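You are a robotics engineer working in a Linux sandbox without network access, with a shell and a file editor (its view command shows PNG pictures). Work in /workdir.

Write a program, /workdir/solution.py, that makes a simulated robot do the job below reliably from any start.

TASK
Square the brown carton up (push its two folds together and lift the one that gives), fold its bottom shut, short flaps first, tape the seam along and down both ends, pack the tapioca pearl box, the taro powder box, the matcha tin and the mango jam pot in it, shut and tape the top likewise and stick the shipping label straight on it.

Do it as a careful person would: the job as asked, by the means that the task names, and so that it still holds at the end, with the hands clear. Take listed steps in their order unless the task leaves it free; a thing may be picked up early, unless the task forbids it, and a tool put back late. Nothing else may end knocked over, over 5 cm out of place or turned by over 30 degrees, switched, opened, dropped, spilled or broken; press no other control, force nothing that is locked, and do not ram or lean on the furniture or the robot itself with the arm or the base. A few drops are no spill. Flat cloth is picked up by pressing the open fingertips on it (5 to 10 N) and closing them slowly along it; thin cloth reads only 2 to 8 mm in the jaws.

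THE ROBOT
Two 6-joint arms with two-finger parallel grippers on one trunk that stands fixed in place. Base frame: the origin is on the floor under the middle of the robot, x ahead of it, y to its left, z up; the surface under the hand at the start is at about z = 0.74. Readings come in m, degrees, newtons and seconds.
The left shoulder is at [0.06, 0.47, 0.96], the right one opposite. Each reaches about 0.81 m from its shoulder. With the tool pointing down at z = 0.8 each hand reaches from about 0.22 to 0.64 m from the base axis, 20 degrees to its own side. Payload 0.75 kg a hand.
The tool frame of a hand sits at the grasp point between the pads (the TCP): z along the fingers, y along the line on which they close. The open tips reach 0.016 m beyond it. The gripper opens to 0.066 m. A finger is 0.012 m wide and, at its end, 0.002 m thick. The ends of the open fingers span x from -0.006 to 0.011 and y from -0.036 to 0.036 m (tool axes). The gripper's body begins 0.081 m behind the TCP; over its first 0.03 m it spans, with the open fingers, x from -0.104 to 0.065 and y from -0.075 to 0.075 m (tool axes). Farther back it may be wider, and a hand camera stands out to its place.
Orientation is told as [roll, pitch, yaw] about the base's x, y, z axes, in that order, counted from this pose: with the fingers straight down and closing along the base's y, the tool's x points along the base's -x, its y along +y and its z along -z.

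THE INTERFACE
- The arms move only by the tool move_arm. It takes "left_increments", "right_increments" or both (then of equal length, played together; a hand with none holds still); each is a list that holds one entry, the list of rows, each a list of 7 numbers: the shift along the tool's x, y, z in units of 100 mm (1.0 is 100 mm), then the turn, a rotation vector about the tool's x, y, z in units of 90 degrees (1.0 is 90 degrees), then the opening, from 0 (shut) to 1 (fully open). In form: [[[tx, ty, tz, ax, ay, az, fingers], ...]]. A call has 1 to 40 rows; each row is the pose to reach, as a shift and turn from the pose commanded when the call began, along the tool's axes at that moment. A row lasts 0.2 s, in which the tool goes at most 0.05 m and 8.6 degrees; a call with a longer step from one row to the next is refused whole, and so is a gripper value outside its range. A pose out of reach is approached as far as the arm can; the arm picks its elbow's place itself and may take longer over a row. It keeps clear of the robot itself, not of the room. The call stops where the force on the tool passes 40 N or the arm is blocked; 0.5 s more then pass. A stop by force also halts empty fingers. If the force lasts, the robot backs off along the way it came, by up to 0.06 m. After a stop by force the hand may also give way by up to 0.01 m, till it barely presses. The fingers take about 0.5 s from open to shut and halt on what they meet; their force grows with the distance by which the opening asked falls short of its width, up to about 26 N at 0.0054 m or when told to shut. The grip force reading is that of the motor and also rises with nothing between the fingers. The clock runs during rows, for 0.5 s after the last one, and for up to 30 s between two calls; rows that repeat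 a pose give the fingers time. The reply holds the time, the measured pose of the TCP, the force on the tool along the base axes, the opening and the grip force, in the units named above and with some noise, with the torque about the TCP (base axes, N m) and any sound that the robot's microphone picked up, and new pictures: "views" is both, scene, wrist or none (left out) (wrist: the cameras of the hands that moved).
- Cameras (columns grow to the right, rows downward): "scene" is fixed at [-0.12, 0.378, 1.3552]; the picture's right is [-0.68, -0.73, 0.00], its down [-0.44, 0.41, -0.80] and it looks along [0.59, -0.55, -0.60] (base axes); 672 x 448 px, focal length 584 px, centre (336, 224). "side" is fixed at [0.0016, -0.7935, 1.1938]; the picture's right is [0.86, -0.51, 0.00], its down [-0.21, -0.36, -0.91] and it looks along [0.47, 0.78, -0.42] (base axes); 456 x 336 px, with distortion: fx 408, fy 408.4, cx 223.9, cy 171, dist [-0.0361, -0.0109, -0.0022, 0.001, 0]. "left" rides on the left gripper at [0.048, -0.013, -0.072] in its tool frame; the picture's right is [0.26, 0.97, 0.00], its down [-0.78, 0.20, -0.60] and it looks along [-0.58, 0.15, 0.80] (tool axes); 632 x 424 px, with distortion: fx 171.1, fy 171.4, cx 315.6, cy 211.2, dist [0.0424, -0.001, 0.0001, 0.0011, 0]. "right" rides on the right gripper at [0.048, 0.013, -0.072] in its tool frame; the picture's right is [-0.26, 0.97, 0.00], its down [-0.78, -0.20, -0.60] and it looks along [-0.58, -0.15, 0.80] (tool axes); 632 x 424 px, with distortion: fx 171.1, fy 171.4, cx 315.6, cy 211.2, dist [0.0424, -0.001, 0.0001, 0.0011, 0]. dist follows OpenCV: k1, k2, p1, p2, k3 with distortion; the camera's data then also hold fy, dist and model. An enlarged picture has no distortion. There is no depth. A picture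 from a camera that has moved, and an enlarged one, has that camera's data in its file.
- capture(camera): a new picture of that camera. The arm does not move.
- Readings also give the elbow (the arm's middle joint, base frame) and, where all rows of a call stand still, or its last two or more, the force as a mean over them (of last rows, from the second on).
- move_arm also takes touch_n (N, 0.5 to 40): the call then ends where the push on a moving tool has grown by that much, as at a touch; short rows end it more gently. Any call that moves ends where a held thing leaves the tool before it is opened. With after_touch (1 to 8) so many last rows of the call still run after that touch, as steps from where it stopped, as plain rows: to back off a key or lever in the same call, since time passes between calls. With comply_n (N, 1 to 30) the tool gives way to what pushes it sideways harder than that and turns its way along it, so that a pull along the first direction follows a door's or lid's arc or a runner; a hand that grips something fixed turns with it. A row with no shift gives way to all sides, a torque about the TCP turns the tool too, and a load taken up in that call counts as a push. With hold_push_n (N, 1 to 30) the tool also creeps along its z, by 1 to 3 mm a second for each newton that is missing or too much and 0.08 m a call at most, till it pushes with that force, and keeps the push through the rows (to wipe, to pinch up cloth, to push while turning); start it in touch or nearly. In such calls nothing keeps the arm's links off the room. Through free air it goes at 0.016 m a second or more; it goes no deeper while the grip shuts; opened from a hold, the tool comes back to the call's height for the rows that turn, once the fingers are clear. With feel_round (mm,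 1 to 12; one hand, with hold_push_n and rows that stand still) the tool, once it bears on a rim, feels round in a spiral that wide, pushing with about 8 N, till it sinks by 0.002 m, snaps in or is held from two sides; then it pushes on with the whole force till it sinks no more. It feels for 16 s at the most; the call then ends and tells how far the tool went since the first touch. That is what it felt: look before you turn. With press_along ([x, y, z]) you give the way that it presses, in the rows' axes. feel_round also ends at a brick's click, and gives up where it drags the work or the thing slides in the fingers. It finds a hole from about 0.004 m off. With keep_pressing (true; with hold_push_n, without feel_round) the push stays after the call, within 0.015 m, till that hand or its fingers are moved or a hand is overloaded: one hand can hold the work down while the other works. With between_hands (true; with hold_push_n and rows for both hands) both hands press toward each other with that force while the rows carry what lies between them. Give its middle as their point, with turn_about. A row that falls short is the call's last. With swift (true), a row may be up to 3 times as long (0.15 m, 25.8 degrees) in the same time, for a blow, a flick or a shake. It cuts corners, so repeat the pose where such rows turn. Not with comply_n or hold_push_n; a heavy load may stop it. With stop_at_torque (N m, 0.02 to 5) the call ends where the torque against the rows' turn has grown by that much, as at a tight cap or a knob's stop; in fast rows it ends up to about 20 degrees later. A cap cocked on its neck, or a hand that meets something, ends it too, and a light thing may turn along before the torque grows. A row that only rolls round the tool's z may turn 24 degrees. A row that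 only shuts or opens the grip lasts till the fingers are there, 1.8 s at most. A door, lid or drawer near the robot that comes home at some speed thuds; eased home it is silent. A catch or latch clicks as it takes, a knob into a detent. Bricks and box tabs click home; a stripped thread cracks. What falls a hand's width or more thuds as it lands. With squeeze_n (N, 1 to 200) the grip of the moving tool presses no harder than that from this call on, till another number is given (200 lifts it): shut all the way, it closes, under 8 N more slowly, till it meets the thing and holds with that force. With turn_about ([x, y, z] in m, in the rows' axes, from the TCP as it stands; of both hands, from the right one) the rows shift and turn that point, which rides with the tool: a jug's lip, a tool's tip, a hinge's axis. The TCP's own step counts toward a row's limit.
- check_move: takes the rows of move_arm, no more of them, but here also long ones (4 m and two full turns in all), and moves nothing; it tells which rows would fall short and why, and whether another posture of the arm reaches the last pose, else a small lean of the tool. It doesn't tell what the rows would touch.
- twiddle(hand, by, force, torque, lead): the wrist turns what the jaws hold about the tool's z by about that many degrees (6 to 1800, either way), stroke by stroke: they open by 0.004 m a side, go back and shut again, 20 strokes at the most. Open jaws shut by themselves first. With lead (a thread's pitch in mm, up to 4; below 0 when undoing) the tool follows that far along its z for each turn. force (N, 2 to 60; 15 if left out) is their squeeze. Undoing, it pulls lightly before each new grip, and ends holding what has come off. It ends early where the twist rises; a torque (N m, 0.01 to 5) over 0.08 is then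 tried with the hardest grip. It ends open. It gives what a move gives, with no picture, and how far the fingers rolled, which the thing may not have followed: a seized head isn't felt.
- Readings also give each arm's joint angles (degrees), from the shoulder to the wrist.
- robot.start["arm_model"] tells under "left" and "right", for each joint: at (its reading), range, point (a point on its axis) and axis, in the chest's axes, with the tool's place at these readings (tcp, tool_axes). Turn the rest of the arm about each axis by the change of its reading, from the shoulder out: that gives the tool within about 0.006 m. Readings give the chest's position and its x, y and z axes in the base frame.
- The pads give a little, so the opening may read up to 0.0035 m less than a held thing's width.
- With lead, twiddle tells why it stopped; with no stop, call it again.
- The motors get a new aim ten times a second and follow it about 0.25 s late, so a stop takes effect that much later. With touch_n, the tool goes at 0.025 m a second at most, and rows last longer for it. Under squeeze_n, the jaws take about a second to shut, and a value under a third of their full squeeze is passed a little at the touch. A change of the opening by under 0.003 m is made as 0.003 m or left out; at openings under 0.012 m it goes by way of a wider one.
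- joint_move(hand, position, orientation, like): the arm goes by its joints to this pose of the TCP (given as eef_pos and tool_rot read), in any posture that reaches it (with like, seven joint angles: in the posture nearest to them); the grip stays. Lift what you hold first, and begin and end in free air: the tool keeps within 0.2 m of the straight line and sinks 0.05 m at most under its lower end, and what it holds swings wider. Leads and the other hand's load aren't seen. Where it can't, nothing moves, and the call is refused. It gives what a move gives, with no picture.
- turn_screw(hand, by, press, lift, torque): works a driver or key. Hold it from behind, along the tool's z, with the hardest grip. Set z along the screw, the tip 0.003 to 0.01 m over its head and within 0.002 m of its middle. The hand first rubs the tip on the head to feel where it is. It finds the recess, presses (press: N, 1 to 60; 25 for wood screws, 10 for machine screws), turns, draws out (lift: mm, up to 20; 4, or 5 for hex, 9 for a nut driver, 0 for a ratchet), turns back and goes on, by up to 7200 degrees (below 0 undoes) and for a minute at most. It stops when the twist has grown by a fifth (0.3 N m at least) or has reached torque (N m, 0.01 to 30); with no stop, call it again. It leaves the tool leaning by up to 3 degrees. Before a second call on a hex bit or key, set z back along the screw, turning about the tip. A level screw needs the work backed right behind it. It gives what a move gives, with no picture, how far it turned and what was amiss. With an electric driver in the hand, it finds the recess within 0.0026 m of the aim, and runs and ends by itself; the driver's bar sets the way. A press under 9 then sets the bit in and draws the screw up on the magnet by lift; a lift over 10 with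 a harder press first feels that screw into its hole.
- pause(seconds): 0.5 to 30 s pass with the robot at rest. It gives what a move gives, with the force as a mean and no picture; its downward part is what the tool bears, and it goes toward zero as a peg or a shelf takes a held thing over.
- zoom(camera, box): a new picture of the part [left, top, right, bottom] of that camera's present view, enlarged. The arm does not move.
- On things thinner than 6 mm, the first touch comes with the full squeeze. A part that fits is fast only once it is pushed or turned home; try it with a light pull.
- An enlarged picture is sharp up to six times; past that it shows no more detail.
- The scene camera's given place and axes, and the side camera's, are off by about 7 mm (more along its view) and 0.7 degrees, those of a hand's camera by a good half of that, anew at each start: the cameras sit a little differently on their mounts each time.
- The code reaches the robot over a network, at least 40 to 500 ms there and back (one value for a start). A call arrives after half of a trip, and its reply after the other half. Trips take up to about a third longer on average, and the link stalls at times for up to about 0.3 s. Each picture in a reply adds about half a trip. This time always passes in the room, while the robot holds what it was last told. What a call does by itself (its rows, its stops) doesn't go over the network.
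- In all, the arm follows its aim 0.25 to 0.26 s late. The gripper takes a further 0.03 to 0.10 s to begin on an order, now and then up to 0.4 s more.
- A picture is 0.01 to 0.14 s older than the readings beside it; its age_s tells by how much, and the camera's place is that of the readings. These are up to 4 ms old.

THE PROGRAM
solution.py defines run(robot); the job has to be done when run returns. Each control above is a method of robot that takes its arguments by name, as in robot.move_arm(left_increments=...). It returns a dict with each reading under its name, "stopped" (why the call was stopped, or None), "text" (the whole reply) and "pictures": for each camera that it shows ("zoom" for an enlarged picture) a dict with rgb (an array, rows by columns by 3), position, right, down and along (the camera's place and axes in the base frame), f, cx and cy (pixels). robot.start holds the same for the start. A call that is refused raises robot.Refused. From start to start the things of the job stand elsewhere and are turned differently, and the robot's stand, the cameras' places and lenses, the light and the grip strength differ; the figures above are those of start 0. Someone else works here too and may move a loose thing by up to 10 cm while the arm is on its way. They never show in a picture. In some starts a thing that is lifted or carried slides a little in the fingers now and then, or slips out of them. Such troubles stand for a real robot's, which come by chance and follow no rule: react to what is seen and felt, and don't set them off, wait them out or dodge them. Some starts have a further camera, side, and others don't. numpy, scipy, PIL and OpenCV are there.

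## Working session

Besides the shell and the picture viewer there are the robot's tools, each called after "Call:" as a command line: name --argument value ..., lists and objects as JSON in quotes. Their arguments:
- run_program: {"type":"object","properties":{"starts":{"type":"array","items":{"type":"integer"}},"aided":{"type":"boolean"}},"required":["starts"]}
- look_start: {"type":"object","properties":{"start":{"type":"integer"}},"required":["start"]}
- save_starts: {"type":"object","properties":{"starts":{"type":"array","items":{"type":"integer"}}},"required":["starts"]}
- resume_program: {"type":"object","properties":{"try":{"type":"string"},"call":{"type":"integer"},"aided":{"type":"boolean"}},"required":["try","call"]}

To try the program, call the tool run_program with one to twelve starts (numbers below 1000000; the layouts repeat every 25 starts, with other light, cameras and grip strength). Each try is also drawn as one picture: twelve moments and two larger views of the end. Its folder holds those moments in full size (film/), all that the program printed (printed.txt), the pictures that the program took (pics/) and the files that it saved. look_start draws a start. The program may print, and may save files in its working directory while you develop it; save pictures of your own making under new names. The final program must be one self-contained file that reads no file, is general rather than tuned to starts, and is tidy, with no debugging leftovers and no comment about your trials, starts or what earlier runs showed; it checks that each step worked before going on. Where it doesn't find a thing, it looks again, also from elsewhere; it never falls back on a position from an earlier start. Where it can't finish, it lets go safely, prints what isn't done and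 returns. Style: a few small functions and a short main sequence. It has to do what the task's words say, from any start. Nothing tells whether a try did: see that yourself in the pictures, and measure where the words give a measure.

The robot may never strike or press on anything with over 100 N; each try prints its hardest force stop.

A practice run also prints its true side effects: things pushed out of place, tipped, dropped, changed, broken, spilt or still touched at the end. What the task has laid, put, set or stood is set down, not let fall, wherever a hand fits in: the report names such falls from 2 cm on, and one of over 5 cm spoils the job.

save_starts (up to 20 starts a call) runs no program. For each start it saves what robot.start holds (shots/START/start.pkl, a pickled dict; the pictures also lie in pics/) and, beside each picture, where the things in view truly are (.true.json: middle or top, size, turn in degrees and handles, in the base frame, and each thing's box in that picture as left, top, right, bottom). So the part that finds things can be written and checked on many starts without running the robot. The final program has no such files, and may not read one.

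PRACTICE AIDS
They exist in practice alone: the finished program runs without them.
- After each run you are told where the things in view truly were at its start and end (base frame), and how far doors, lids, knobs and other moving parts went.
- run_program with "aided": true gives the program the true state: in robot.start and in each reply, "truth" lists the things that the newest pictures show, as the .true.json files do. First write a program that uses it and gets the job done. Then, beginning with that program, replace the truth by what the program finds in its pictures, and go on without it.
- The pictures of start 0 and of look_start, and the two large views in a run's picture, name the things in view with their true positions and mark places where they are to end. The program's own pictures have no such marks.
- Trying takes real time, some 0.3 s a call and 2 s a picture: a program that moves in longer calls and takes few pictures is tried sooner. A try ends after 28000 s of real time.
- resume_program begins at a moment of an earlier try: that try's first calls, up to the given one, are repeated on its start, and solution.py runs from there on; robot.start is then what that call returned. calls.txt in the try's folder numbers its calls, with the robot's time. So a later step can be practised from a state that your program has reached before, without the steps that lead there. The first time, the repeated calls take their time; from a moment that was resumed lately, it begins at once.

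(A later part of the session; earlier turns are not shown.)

```bash
cd /workdir && ls && wc -l src/* && cat src/a_motion.py
```

```text
__pycache__
exp
lib0.py
pics
runs
shots
solution.py
src
start0
tmp
tools
  322 src/a_motion.py
  205 src/b_camera.py
   85 src/c_model.py
  139 src/d_square.py
  100 src/e_flaps.py
   89 src/f_goods.py
   95 src/g_tape.py
   47 src/h_label.py
  110 src/z_dev.py
 1192 total
import re

import cv2
import numpy as np
from scipy.ndimage import gaussian_filter1d, uniform_filter1d
from scipy.spatial.transform import Rotation

X, Y, Z = np.eye(3)
TABLE = 0.74
DOWN = np.diag([-1.0, 1.0, -1.0])       # fingers straight down, closing along y
TIP = 0.016                             # from the grasp point to the fingertips
OPEN = 0.066


class Failed(Exception):
    """A step did not work."""


# ---------------------------------------------------------------- geometry

def vec(*v):
    return np.array(v, float)


def unit(v):
    return np.asarray(v, float) / np.linalg.norm(v)


def wrap(degrees, period=360):
    return (degrees + period / 2) % period - period / 2


def turn(axis, degrees):
    a = np.radians(degrees)
    k = np.array([[0, -axis[2], axis[1]], [axis[2], 0, -axis[0]], [-axis[1], axis[0], 0]])
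    return np.eye(3) + np.sin(a) * k + (1 - np.cos(a)) * k @ k


def rotvec(rot):
    return Rotation.from_matrix(rot).as_rotvec()


def rotmat(v):
    return Rotation.from_rotvec(v).as_matrix()


def heading(v):
    return np.degrees(np.arctan2(v[1], v[0]))


def level(azimuth):
    return turn(Z, azimuth)[:, 0]


def tool(azimuth, lean=0.0, roll=0.0):
    """Fingers leaning from straight down toward an azimuth; at roll 0 the camera is underneath."""
    return turn(Z, azimuth) @ turn(Y, -lean) @ DOWN @ turn(Z, roll)


def between(starts, ends, step):
    """Even steps from each start pose to its end pose; a radian of turn counts as 0.25 m."""
    legs = [(p0, r0, p1 - p0, rotvec(r1 @ r0.T)) for (p0, r0), (p1, r1) in zip(starts, ends)]
    length = max(max(np.linalg.norm(shift), 0.25 * np.linalg.norm(spin)) for *_, shift, spin in legs)
    count = max(1, int(np.ceil(length / step)))
    return [[(pos + t * shift, rotmat(t * spin) @ rot) for pos, rot, shift, spin in legs]
            for t in np.arange(1, count + 1) / count]


# ---------------------------------------------------------------- arms

SHOULDER = {'left': vec(0.06, 0.47, 0.96), 'right': vec(0.06, -0.47, 0.96)}
UPPER, KINK, FORE, HAND = 0.3059, 11.31, 0.3, 0.1997
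LIMITS = np.array([[-175, 175], [-104, 70], [20, 178], [-175, 175], [5, 126], [-175, 175]])
FLANGE = np.array([[0, 0, 1], [0, 1, 0], [-1, 0, 0.0]])
DROOP = vec(0, 0.15, 0.09, 0.2, 0.2, 0)             # degrees per N m of the arm's weight
STIFFNESS = vec(1.2, 5.5, 5.5, 1.2, 1.2, 0.15)       # N m per degree
FRICTION = vec(0.14, 0.8, 0.5, 0.3, 0.3, 0.2)       # degrees by which a joint stops short
LEVERS = np.radians([0.3, 0.3, 0.25, 0.15, 0.15, 0.15])     # metres of travel per degree, roughly
GRIPPER = [(0, -0.055, -0.085, 0.026), (0, 0, -0.09, 0.034), (0, 0.055, -0.085, 0.026), (0.05, 0, -0.075, 0.022),
           (-0.085, 0, -0.105, 0.032), (-0.045, 0, -0.125, 0.025), (0, 0, -0.14, 0.036)]
FINGER = [(0.002, 0.009, 0.007), (0.007, -0.012, 0.012), (0.015, -0.042, 0.02)]


def chain(side, q):
    """Forward kinematics: points and axes of the joints, and the tool's position and axes."""
    s = -1 if side == 'left' else 1
    waist = turn(Z, s * q[0])
    elbow = SHOULDER[side] + UPPER * (waist @ turn(Y, q[1] + KINK))[:, 2]
    fore = waist @ turn(Y, q[1] + q[2] - 90) @ turn(X, s * q[3])
    wrist = elbow + FORE * fore[:, 0]
    hand = fore @ turn(Y, q[4]) @ turn(X, s * q[5])
    points = np.array([SHOULDER[side], SHOULDER[side], elbow, wrist, wrist, wrist])
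    axes = np.array([s * Z, waist[:, 1], waist[:, 1], s * fore[:, 0], fore[:, 1], s * hand[:, 0]])
    return points, axes, wrist + HAND * hand[:, 0], hand @ FLANGE


def posture(side, pos, rot):
    """Inverse kinematics, with the arm stretched if the pose is too far."""
    s = -1 if side == 'left' else 1
    w = pos - HAND * rot[:, 2] - SHOULDER[side]
    d = np.clip(np.linalg.norm(w), 0.02, UPPER + FORE)
    lift = np.arccos(min(1, (UPPER ** 2 + d * d - FORE ** 2) / (2 * UPPER * d)))
    q1 = np.degrees(np.arctan2(np.hypot(w[0], w[1]), w[2]) - lift) - KINK
    q2 = np.degrees(np.arccos(min(1, (d * d - UPPER ** 2 - FORE ** 2) / (2 * UPPER * FORE)))) + KINK
    m = (turn(Z, heading(w)) @ turn(Y, q1 + q2 - 90)).T @ rot @ FLANGE.T
    q3, q4, q5 = np.degrees([np.arctan2(m[1, 0], -m[2, 0]), np.arccos(np.clip(m[0, 0], -1, 1)),
                             np.arctan2(m[0, 1], m[0, 2])])
    return vec(s * heading(w), q1, q2, s * q3, q4, s * q5)


def margin(q):
    """Degrees left to the nearest end of a joint's range."""
    return min((q - LIMITS[:, 0]).min(), (LIMITS[:, 1] - q).min())


def weight_torques(side, q):
    points, axes, _, rot = chain(side, q)
    shoulder, elbow, wrist = points[1:4]
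    masses = [(0.8, 0.3 * shoulder + 0.7 * elbow, 1), (0.73, 0.38 * elbow + 0.62 * wrist, 2),
              (0.87, wrist + 0.1 * rot[:, 2] - 0.017 * rot[:, 0], 5)]
    return sum((np.cross(c - points, -9.8 * m * Z) * axes).sum(1) * (np.arange(6) <= last)
               for m, c, last in masses)


def balls(side, q, width, load=()):
    """The forearm, the hand and its load as balls: rows of x, y, z, radius."""
    points, _, pos, rot = chain(side, q)
    fingers = [(0, s * (width / 2 + out), z, r) for s in (-1, 1) for out, z, r in FINGER]
    hand = np.array(GRIPPER + fingers + list(load))
    hand[:, :3] = pos + hand[:, :3] @ rot.T
    return np.vstack([hand, np.column_stack([np.linspace(points[2], points[3], 7), np.full(7, 0.04)])])


def box(centre, axes, size):
    return np.asarray(centre, float), axes, np.asarray(size) / 2


FIXTURES = [box((0.5, 0, TABLE - 0.1), np.eye(3), (2, 3, 0.2)),         # the table
            box((0, 0, 0.66), np.eye(3), (0.34, 1.24, 0.38))]           # the robot's stand
NOTHING = np.array([[9.0, 9, 9, 0]])


class Room:
    """Boxes and balls to keep clear of."""

    def __init__(self, boxes, others):
        self.centres, self.axes, self.halves = map(np.array, zip(*boxes))
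        self.others = others

    def clearance(self, own):
        over = np.abs(np.einsum('bkj,kji->bki', own[:, None, :3] - self.centres, self.axes)) - self.halves
        to_boxes = np.linalg.norm(np.maximum(over, 0), axis=2) + np.minimum(over.max(2), 0)
        to_others = np.linalg.norm(own[:, None, :3] - self.others[:, :3], axis=2) - self.others[:, 3]
        return (np.minimum(to_boxes.min(1), to_others.min(1)) - own[:, 3]).min()


def route(clearance, start, goal):
    """Joint angles along a short way that keeps clear, by way of up to two random postures."""
    def steps(corners):
        return np.vstack([np.linspace(a, b, 2 + int(np.abs(b - a) @ LEVERS / 0.035))[1:]
                          for a, b in zip(corners, corners[1:])])

    def free(way):
        ends = [(start, clearance(start)), (goal, clearance(goal))]
        return all(clearance(q) > min(0.03, *(c - 0.003 + 0.15 * np.abs(q - end) @ LEVERS for end, c in ends))
                   for q in way[random.permutation(len(way))])

    if margin(goal) < 0:
        raise Failed('a pose is out of reach')
    random = np.random.default_rng(0)
    if free(steps([start, goal])):
        return steps([start, goal])
    for spread in (8, 14, 20, 30, 45):
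        ways = []
        for count in (1, 2) * 120:
            vias = [start + (goal - start) * t + spread * (random.normal(size=6) - vec(0, 0.7, 0.3, 0, 0, 0))
                    for t in np.sort(random.random(count))]
            if min(map(margin, vias)) > 8:
                ways.append(steps([start, *vias, goal]))
        for way in sorted(ways, key=len):
            if free(way):
                return way
    raise Failed('there is no free way for an arm')


class Arm:
    """One arm. Its poses are true poses: the joints' offsets, droop and friction are allowed for."""

    def __init__(self, side, reading):
        self.side = side
        self.base = np.zeros(3)             # true minus given place of its shoulder, in mm
        self.offset = np.zeros(6)           # true minus read joint angles
        self.mount = np.zeros(6)            # true minus given camera pose: mm and degrees in the tool's axes
        self.table = None                   # the table's colour in its camera
        self.slack = np.zeros(6)            # the way in which each joint moved last
        self.load = []                      # balls round the thing in the hand
        self.weight = 0.0, np.zeros(3)      # its weight and its middle, in the tool's axes
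        self.point = TIP * Z                # where the tool pushes, in its own axes
        self.read(reading)
        self.grip = 1.0
        self.lost = False                   # whether the pose last commanded is uncertain
        self.restart()

    def read(self, reading):
        self.q = np.delete(reading[self.side + '_joint angles'], 2)
        self.width = reading[self.side + '_width']
        self.force = np.array(reading[self.side + '_wrist_force'])

    def tool_at(self, q):
        pos, rot = chain(self.side, q)[2:]
        return pos + self.base / 1000, rot

    def joints_for(self, pos, rot):
        return posture(self.side, pos - self.base / 1000, rot)

    def pose(self):
        return self.tool_at(self.q + self.offset)

    def restart(self):
        """Go on from where the arm is."""
        self.push = np.zeros(3)             # the force that the tool is to exert
        self.aim = self.pose()
        self.aim_q = self.q + self.offset
        self.sent = self.command(self.aim_q)

    def command(self, q):
        points, axes, pos, rot = chain(self.side, q)
        weight, middle = self.weight
        torques = sum((np.cross(pos + rot @ at - points, force) * axes).sum(1)
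                      for at, force in ((self.point, self.push), (middle, weight * Z)))
        motor = (q - self.offset - DROOP * weight_torques(self.side, q) + FRICTION * self.slack
                 + torques / STIFFNESS)
        return chain(self.side, motor)[2:]

    def advance(self, pos, rot):
        """Make a pose the aim and give the command that leads there."""
        q = self.joints_for(pos, rot)
        self.slack = np.clip(self.slack + wrap(q - self.aim_q) / 0.4, -1, 1)
        self.aim, self.aim_q = (pos, rot), q
        return self.command(q)


class Rig:
    """The robot: moves its arms and takes pictures."""

    def __init__(self, robot):
        self.robot = robot
        self.left, self.right = Arm('left', robot.start), Arm('right', robot.start)
        self.things = {}                    # name: boxes that the arms keep clear of

    def call(self, name, **arguments):
        reply = getattr(self.robot, name)(**arguments)
        if 'left_width' in reply:
            self.left.read(reply)
            self.right.read(reply)
        return reply

    @staticmethod
    def heard(reply, sound):
        return sum(line.count(sound) for line in reply['text'].splitlines() if line.startswith('heard'))

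    def other(self, arm):
        return self.left if arm is self.right else self.right

    def anchor(self, arm):
        """Moves are told relative to the last command; one absolute move makes that command known again."""
        pos, rot = arm.sent
        try:
            self.call('joint_move', hand=arm.side, position=pos.tolist(), like=np.insert(arm.q, 2, 0).tolist(),
                      orientation=Rotation.from_matrix(rot @ DOWN.T).as_euler('xyz', degrees=True).tolist())
            arm.lost = False
        except self.robot.Refused:
            pass

    def travel(self, arm, pos, rot, grip=None, **options):
        """Go through free air, round the things that are known."""
        if arm.lost:
            self.anchor(arm)
        other = self.other(arm)
        room = Room(FIXTURES + sum(self.things.values(), []), balls(other.side, other.aim_q, other.width))
        way = route(lambda q: room.clearance(balls(arm.side, q, max(arm.width, OPEN * (grip or 0)), arm.load)),
                    arm.aim_q, arm.joints_for(pos, rot))
        return self.move({arm: [(*arm.tool_at(q), grip) for q in way]}, step=0.035, **options)

    def move(self, paths, step=0.025, **options):
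        """Follow {arm: [(position, axes, opening), ...]}; None keeps a value. Gives the last reply."""
        arms = list(paths)
        rows = [[arm.sent + (arm.grip,) for arm in arms]]
        for goals in zip(*paths.values()):
            ends = []
            for arm, (pos, rot, grip) in zip(arms, goals):
                ends.append((arm.aim[0] if pos is None else pos, arm.aim[1] if rot is None else rot))
                arm.grip = arm.grip if grip is None else grip
            for poses in between([arm.aim for arm in arms], ends, step):
                commands = [arm.advance(*pose) for arm, pose in zip(arms, poses)]
                rows += [[pose + (arm.grip,) for arm, pose in zip(arms, part)]
                         for part in between([row[:2] for row in rows[-1]], commands, 0.035)]
        for first in range(1, len(rows), 40):
            increments = {}
            for arm, part in zip(arms, zip(*rows[first:first + 40])):
                pos, rot = arm.sent
                increments[arm.side + '_increments'] = [[
                    [*(rot.T @ (p - pos) * 10).tolist(), *(rotvec(rot.T @ r) * 2 / np.pi).tolist(), float(g)]
                    for p, r, g in part]]
                arm.sent = part[-1][:2]
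            reply = self.call('move_arm', **increments, **options)
            self.judge(reply, arms)
        return reply

    @staticmethod
    def judge(reply, arms):
        short = [(float(m), float(d)) for m, d in re.findall(r'short by ([\d.]+) m and ([\d.]+) deg', reply['text'])]
        for arm in arms:
            arm.lost |= bool(reply['stopped'] or short)
            if reply['stopped']:
                arm.restart()
                arm.sent = chain(arm.side, arm.q)[2:]
        if reply['stopped'] or any(m > 0.012 or d > 8 for m, d in short):
            raise Failed('an arm was stopped' if reply['stopped'] else 'a pose is out of reach')

    def go(self, arm, pos=None, rot=None, grip=None, **options):
        return self.move({arm: [(pos, rot, grip)]}, **options)
```

```bash
cd /workdir && cat src/b_camera.py src/c_model.py
```

```text
# ---------------------------------------------------------------- cameras

PIXEL = 1 / 171                         # radians
CELL = 0.004
ARM_ERRORS = {'base': vec(5, 2.5, 2.5), 'offset': vec(1, 0.5, 0.5, 3, 2, 3), 'mount': vec(3, 3, 4, 0.4, 0.4, 0.4)}
COLOURS = {                             # log red/green, log blue/green and log green, against the table's
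    'black': ((0.11, 0.1, -1.6), (0.15, 0.15, 0.35)),
    'table': ((0, 0, -0.15), (0.05, 0.055, 0.45)),
    'card': ((0.33, -0.21, -0.3), (0.06, 0.07, 0.55)),
    'slate': ((0.07, 0.17, -0.7), (0.05, 0.06, 0.3)),
    'white': ((0.13, 0.09, 0.3), (0.045, 0.05, 0.4)),
    'cream': ((0.17, -0.01, 0.3), (0.045, 0.045, 0.45)),
    'purple': ((0.22, 0.33, 0), (0.08, 0.09, 0.6)),
    'green': ((-0.18, -0.5, -0.5), (0.12, 0.2, 0.6)),
    'orange': ((0.53, -0.7, -0.3), (0.09, 0.25, 0.6)),
    'red': ((1.1, 0.03, -0.9), (0.25, 0.15, 0.6)),
}


def project(cam, points):
    d = np.asarray(points) - cam['position']
    depth = np.maximum(d @ cam['along'], 1e-3)
    x, y = d @ cam['right'] / depth, d @ cam['down'] / depth
    if 'dist' in cam:
        k1, k2, p1, p2, _ = cam['dist']
        r2 = np.minimum(x * x + y * y, 8)
        scale = 1 + k1 * r2 + k2 * r2 * r2
        x, y = (x * scale + 2 * p1 * x * y + p2 * (r2 + 2 * x * x),
                y * scale + p1 * (r2 + 2 * y * y) + 2 * p2 * x * y)
    return np.stack([cam['f'] * x + cam['cx'], cam.get('fy', cam['f']) * y + cam['cy']], -1)


class View:
    """A picture from a hand's camera, with each pixel sorted by its colour."""

    def __init__(self, arm, picture):
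        self.arm, self.q, self.cam = arm, arm.q, dict(picture)
        pos, rot = chain(arm.side, arm.q)[2:]
        self.seat = rot.T @ (picture['position'] - pos)
        self.seat_axes = rot.T @ np.column_stack([picture[key] for key in ('right', 'down', 'along')])
        self.locate()
        self.rgb = picture['rgb'].astype(np.float32)
        r, g, b = np.log(cv2.GaussianBlur(self.rgb, (0, 0), 0.7) + 3).transpose(2, 0, 1)
        self.tones = np.dstack([r - g, b - g, g])
        if arm.table is None:
            tones = self.sample(self.tones, grid((0.27, 0.6), (-0.55, 0.3), TABLE)).reshape(-1, 3)
            tones = tones[tones[:, 2] > np.log(60)]
            green = tones[:, 0] + tones[:, 1] / 2
            arm.table = np.median(tones[green < np.percentile(green, 35)], axis=0)
        self.tones -= arm.table
        misfit = [np.square((self.tones - np.float32(mean)) / np.float32(spread)) @ np.ones(3, np.float32)
                  for mean, spread in COLOURS.values()]
        self.colours = np.argmin(misfit, axis=0).astype(np.uint8)
        self.colours[np.min(misfit, axis=0) > 16] = len(COLOURS)

    def locate(self):
        pos, rot = self.arm.tool_at(self.q + self.arm.offset)
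        self.eye = pos + rot @ (self.seat + self.arm.mount[:3] / 1000)
        self.axes = rot @ rotmat(np.radians(self.arm.mount[3:])) @ self.seat_axes
        self.cam.update(zip(('position', 'right', 'down', 'along'), (self.eye, *self.axes.T)))

    def sample(self, image, points, how=cv2.INTER_NEAREST):
        """The image at these points (rows by columns by 3). What is out of sight is black, like the robot."""
        return cv2.remap(image, project(self.cam, points).astype(np.float32), None, how)


def palette(names):
    return np.array([name in names.split() for name in [*COLOURS, 'other']])


def grid(xs, ys, z):
    return np.dstack(np.broadcast_arrays(np.arange(*xs, CELL)[:, None], np.arange(*ys, CELL), z))


def hits(eye, points, boxes):
    """For the rays from the eye through the points, whether they meet each of the boxes."""
    centres, axes, halves = boxes
    start = np.einsum('kj,kji->ki', eye - centres, axes)
    way = np.tensordot(points - eye, axes, (-1, 1)) + 1e-12
    middle, half = -start / way, halves / np.abs(way)
    return (middle + half).min(-1) > np.maximum((middle - half).max(-1), 0)


class Model:
    """What a thing looks like. build(numbers) gives its parts: boxes, their colours and the colours round them.
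    The numbers are millimetres and degrees; spread tells how far off they may be."""

    def __init__(self, build, numbers, spread, spacing=0.012):
        self.build, self.numbers, self.spread = build, np.array(numbers, float), np.array(spread, float)
        parts = build(self.numbers)
        self.owner = np.repeat(range(len(parts)), [len(part[0]) for part in parts])
        self.inside, self.outside = (np.array([palette(part[k]) for part in parts]) for k in (1, 2))
        counts = (2 * self.boxes(self.numbers)[2] / spacing + 0.5).astype(int)
        self.marks = np.array([(k, axis, *np.roll(((2 * t + 1) / count - 1, u, v), axis))
                               for (k, axis), count in np.ndenumerate(counts)
                               for t in range(count) for u in (-1, 1) for v in (-1, 1)])
        self.box, self.axis = self.marks[:, :2].T.astype(int)
        self.part = self.owner[self.box]

    def boxes(self, numbers):
        return [np.array(column) for column in zip(*(b for part in self.build(numbers) for b in part[0]))]

    def edges(self, numbers):
        """Marks on the boxes' edges, and the edges' directions."""
        centres, axes, halves = (column[self.box] for column in self.boxes(numbers))
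        return (centres + np.einsum('kij,kj->ki', axes, halves * self.marks[:, 2:]),
                axes[np.arange(len(axes)), :, self.axis])


def seek(views, model, yaws, area=((0.16, 0.76), (-0.76, 0.5))):
    """Try the model at every place of the area and keep the one at which its rims show their colours best."""
    here = np.r_[0, 0, 0, model.numbers[3:]]
    (points, ways), (centres, axes, halves) = model.edges(here), model.boxes(here)
    out = np.cross(ways, Z)
    out *= np.sign(((points - centres[model.box]) * out).sum(1))[:, None]
    covered = np.abs(np.einsum('pkj,kji->pki', (points + 0.004 * out)[:, None] - centres, axes)) < halves + 1e-4
    rim = (np.abs(ways[:, 2]) < 0.1) & ~(covered.all(2) & (model.owner == model.part[:, None])).any(1)
    levels = np.round(points[:, 2] / 0.008)
    layers = []
    for part, height in set(zip(model.part[rim], levels[rim])):
        own = rim & (model.part == part) & (levels == height)
        seen = np.array([view.sample(view.colours, grid(*area, points[own, 2].mean())) for view in views])
        for colours, shift in ((model.inside[part], -0.003), (model.outside[part], 0.005)):
            share = (colours[seen] & (seen > 0)).sum(0) / ((seen > 0).sum(0) + 0.5)
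            layers.append((share.astype(np.float32), (points + shift * out)[own],
                           own.sum() / (rim & (model.part == part)).sum(), part * 2 + (shift > 0)))
    best, size = (-1,), int(np.linalg.norm(points[:, :2], axis=1).max() / CELL) + 4
    for yaw in yaws:
        totals = np.zeros((2 * len(model.inside), *share.shape))
        for share, spots, weight, k in layers:
            kernel = np.zeros((2 * size + 1,) * 2, np.float32)
            np.add.at(kernel, tuple(np.round(turn(Z, yaw)[:2] @ spots.T / CELL).astype(int) + size), weight / len(spots))
            totals[k] += cv2.filter2D(share, -1, kernel, borderType=cv2.BORDER_CONSTANT)
        merit = np.exp(np.log(totals + 0.05).mean(0))
        best = max(best, (merit.max(), *grid(*area, 0)[np.unravel_index(merit.argmax(), merit.shape)][:2] * 1000, yaw))
    model.numbers[:3] = best[1:]
    return best[0]


def outline(view, model, reach):
    """Seek the model's outline within so many pixels. Gives the marks found, for each the plane through the
    eye in which it was seen, and how many marks were in sight."""
    boxes, (points, ways) = model.boxes(model.numbers), model.edges(model.numbers)
    rays = points - view.eye
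    across = np.cross(rays, ways)
    across *= PIXEL * np.linalg.norm(rays, axis=1)[:, None] / np.linalg.norm(across, axis=1)[:, None]
    across *= np.sign(((points - boxes[0][model.box]) * across).sum(1))[:, None]
    marks = np.arange(len(points))
    for shift in (0.05, 1.5, 3, -1.5):
        met = hits(view.eye, (points + shift * across)[marks], boxes) & (model.owner == model.part[marks, None])
        marks = marks[met.any(1) == (shift < 0)]
    if not len(marks):
        return marks, np.zeros((0, 3)), 0
    steps = np.arange(-reach - 3, reach + 3.1, 0.5)
    line = points[marks, None] + across[marks, None] * steps[:, None]
    seen = view.sample(view.colours, line)
    inner, outer = (uniform_filter1d(colours[model.part[marks, None], seen] * 1.0, 4)
                    for colours in (model.inside, model.outside))
    merit = inner[:, 2:-10] * outer[:, 11:-1]
    rows, k = np.arange(len(marks)), np.argmax(gaussian_filter1d(merit, 1) - 0.3 * np.abs(steps[6:-6]) / reach, 1)
    rgb = view.sample(view.rgb, line, cv2.INTER_LINEAR)[rows[:, None], k[:, None] + np.arange(13)]
    start, end = rgb[:, :3].mean(1, keepdims=True), rgb[:, -3:].mean(1, keepdims=True)
    contrast = start - end              # mostly one of hue, since a thing's rim is often shaded
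    contrast -= 0.9 * start * (contrast * start).sum(2, keepdims=True) / ((start ** 2).sum(2, keepdims=True) + 1)
    share = np.clip(((rgb - end) * contrast).sum(2) / (((start - end) * contrast).sum(2) + 1), -0.2, 1.2)
    shift = steps[k + 6] + (share[:, 2:-2].sum(1) - 4.5) / 2
    planes = np.cross(rays[marks] + across[marks] * shift[:, None], ways[marks]) @ view.axes
    good = merit[rows, k] > 0.5
    return marks[good], planes[good] / np.linalg.norm(planes[good], axis=1)[:, None], (good | (seen > 0).all(1)).sum()


def fit(views, model, reaches=(8, 4, 2, 2), arms=()):
    """Bring the model's outline onto the pictures; the errors of these arms are found along with it.
    Notes the share of the outline that agrees, in each picture and in all, and the doubt left in each number."""
    owners = [(model, 'numbers', model.numbers, model.spread)]
    owners += [(arm, key, 0 * spread, spread) for arm in arms for key, spread in ARM_ERRORS.items()]
    guess, spread = (np.concatenate([owner[k] for owner in owners]) for k in (2, 3))

    def misfit(x):
        for (owner, key, *_), part in zip(owners, np.split(x, np.cumsum([len(o[2]) for o in owners]))):
            setattr(owner, key, part)
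        for view in views if arms else ():
            view.locate()
        points = model.edges(model.numbers)[0]
        rays = np.vstack([(points[m] - view.eye) @ view.axes for view, m in zip(views, marks)])
        return (rays * np.vstack(planes)).sum(1) / np.linalg.norm(rays, axis=1) / PIXEL

    x = np.concatenate([getattr(owner, key) for owner, key, *_ in owners])
    for reach in reaches:
        marks, planes, counts = zip(*(outline(view, model, reach) for view in views))
        slopes = np.array([misfit(x + 0.01 * step) for step in np.eye(len(x))])
        errors = misfit(x)
        slopes, change = (slopes - errors).T / 0.01, np.zeros(len(x))
        for scale in np.geomspace(reach, reach / 5, 8):
            weighted = slopes.T / (1 + ((errors + slopes @ change) / scale) ** 2) / (reach / 2) ** 2
            doubt = np.linalg.inv(weighted @ slopes + np.diag(spread ** -2.0))
            change = doubt @ ((guess - x) / spread ** 2 - weighted @ errors)
        x = x + change
        agree = np.split(np.abs(misfit(x)) < 1, np.cumsum([len(m) for m in marks])[:-1])
    model.found = marks, planes
    model.shares = np.array([a.sum() / (count + 1) for a, count in zip(agree, counts)])
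    model.share = sum(map(sum, agree)) / (sum(counts) + 1)
    model.doubt = np.sqrt(np.diag(doubt))[:len(model.numbers)]


# ---------------------------------------------------------------- the things

LENGTH, WIDTH, HEIGHT, FLAP, CARD = 0.24, 0.17, 0.1, 0.0865, 0.0035


class Place:
    """A level frame. Poses in it are given by the fingertips."""

    def __init__(self, centre, yaw):
        self.centre, self.yaw, self.axes = np.array(centre, float), yaw, turn(Z, yaw)

    def at(self, *point):
        return self.centre + self.axes @ point

    def pose(self, tips, rot, grip=None):
        return self.at(*(tips - TIP * rot[:, 2])), self.axes @ rot, grip


WORK = Place((0.35, -0.15, TABLE), -35)         # where both hands reach all of the carton


def carton_boxes(angle=90, top=(0, 0, 0, 0), bottom=(0, 0, 0, 0)):
    """Walls and flaps round the carton's middle. Flaps are listed far, left, near, right."""
    boxes, short = [], level(angle)
    walls = [(X * LENGTH, short, WIDTH), (short * WIDTH, -X, LENGTH), (-X * LENGTH, -short, WIDTH), (-short * WIDTH, X, LENGTH)]
    for k, (across, along, length) in enumerate(walls):
        out = vec(along[1], -along[0], 0)
        middle, hinge = (across + CARD * out) / 2, HEIGHT / 2 + (0.0005 if k % 2 else -0.003)
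        boxes.append(box(middle, np.column_stack([along, out, Z]), (length, CARD, 2 * hinge)))
        for side, bend in ((1, top[k]), (-1, bottom[k])):
            axes = turn(along, -side * bend) @ np.column_stack([along, out, side * Z])
            boxes.append(box(middle + side * hinge * Z + axes[:, 2] * FLAP / 2, axes, (length - 0.004, CARD, FLAP)))
    return boxes


def placed(boxes, origin, axes):
    return [(origin + axes @ centre, axes @ own, half) for centre, own, half in boxes]


def spot(numbers):
    """The place that a shape's first three numbers tell."""
    return Place((numbers[0] / 1000, numbers[1] / 1000, TABLE), numbers[2])


def lying_boxes(place, angle):
    """The carton lies on a long wall, whose middle is the place."""
    axes = place.axes @ np.column_stack([-Y, Z, -X])
    return placed(carton_boxes(angle), place.at(0, 0, CARD) + axes @ level(angle) * WIDTH / 2, axes)


def disc(centre, radius, thickness, count=8):
    size = 2 * radius * 0.995, 2 * radius * np.tan(np.pi / count / 2), thickness
    return [box(centre, turn(Z, a), size) for a in np.arange(count) * 180 / count]


def rigid(parts, spacing=0.008):
    """The model of a thing that stands on the table."""
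    def build(numbers):
        place = spot(numbers)
        return [(placed(boxes, place.centre, place.axes), *colours) for boxes, *colours in parts]
    return Model(build, (0, 0, 0), (20, 20, 20), spacing)


def block(size, colours, middle=(0, 0)):
    return [box((*middle, size[2] / 2), np.eye(3), size)], colours, 'table card'


def pot(colour):
    return [(disc((0, 0, 0.035), 0.027, 0.012), colour, 'table card white cream'),
            (disc((0, 0, 0.0408), 0.0205, 0.0004), 'white cream', colour)]


LOOKS = {
    'tapioca pearl box': [block((0.095, 0.052, 0.04), 'cream white')],
    'taro powder box': [block((0.085, 0.05, 0.036), 'purple')],
    'matcha tin': pot('green'),
    'mango jam pot': pot('orange'),
    'label': [([box((0, 0, 0.075), np.eye(3), (0.114, 0.076, 0.0004))], 'white cream', 'slate black table'),
              block((0.118, 0.12, 0.074), 'slate', (0.026, 0))],
    'tape gun': [([box((0, 0, 0.029), np.eye(3), (0.127, 0.0195, 0.0325))], 'red', 'table card white'),
                 (disc((0.1245, 0.0265, 0.029), 0.0528, 0.053, 12), 'orange', 'table card white'),
                 (disc((0.1245, 0.0265, 0.055), 0.0377, 0.0004, 12), 'red', 'orange')],
}
```

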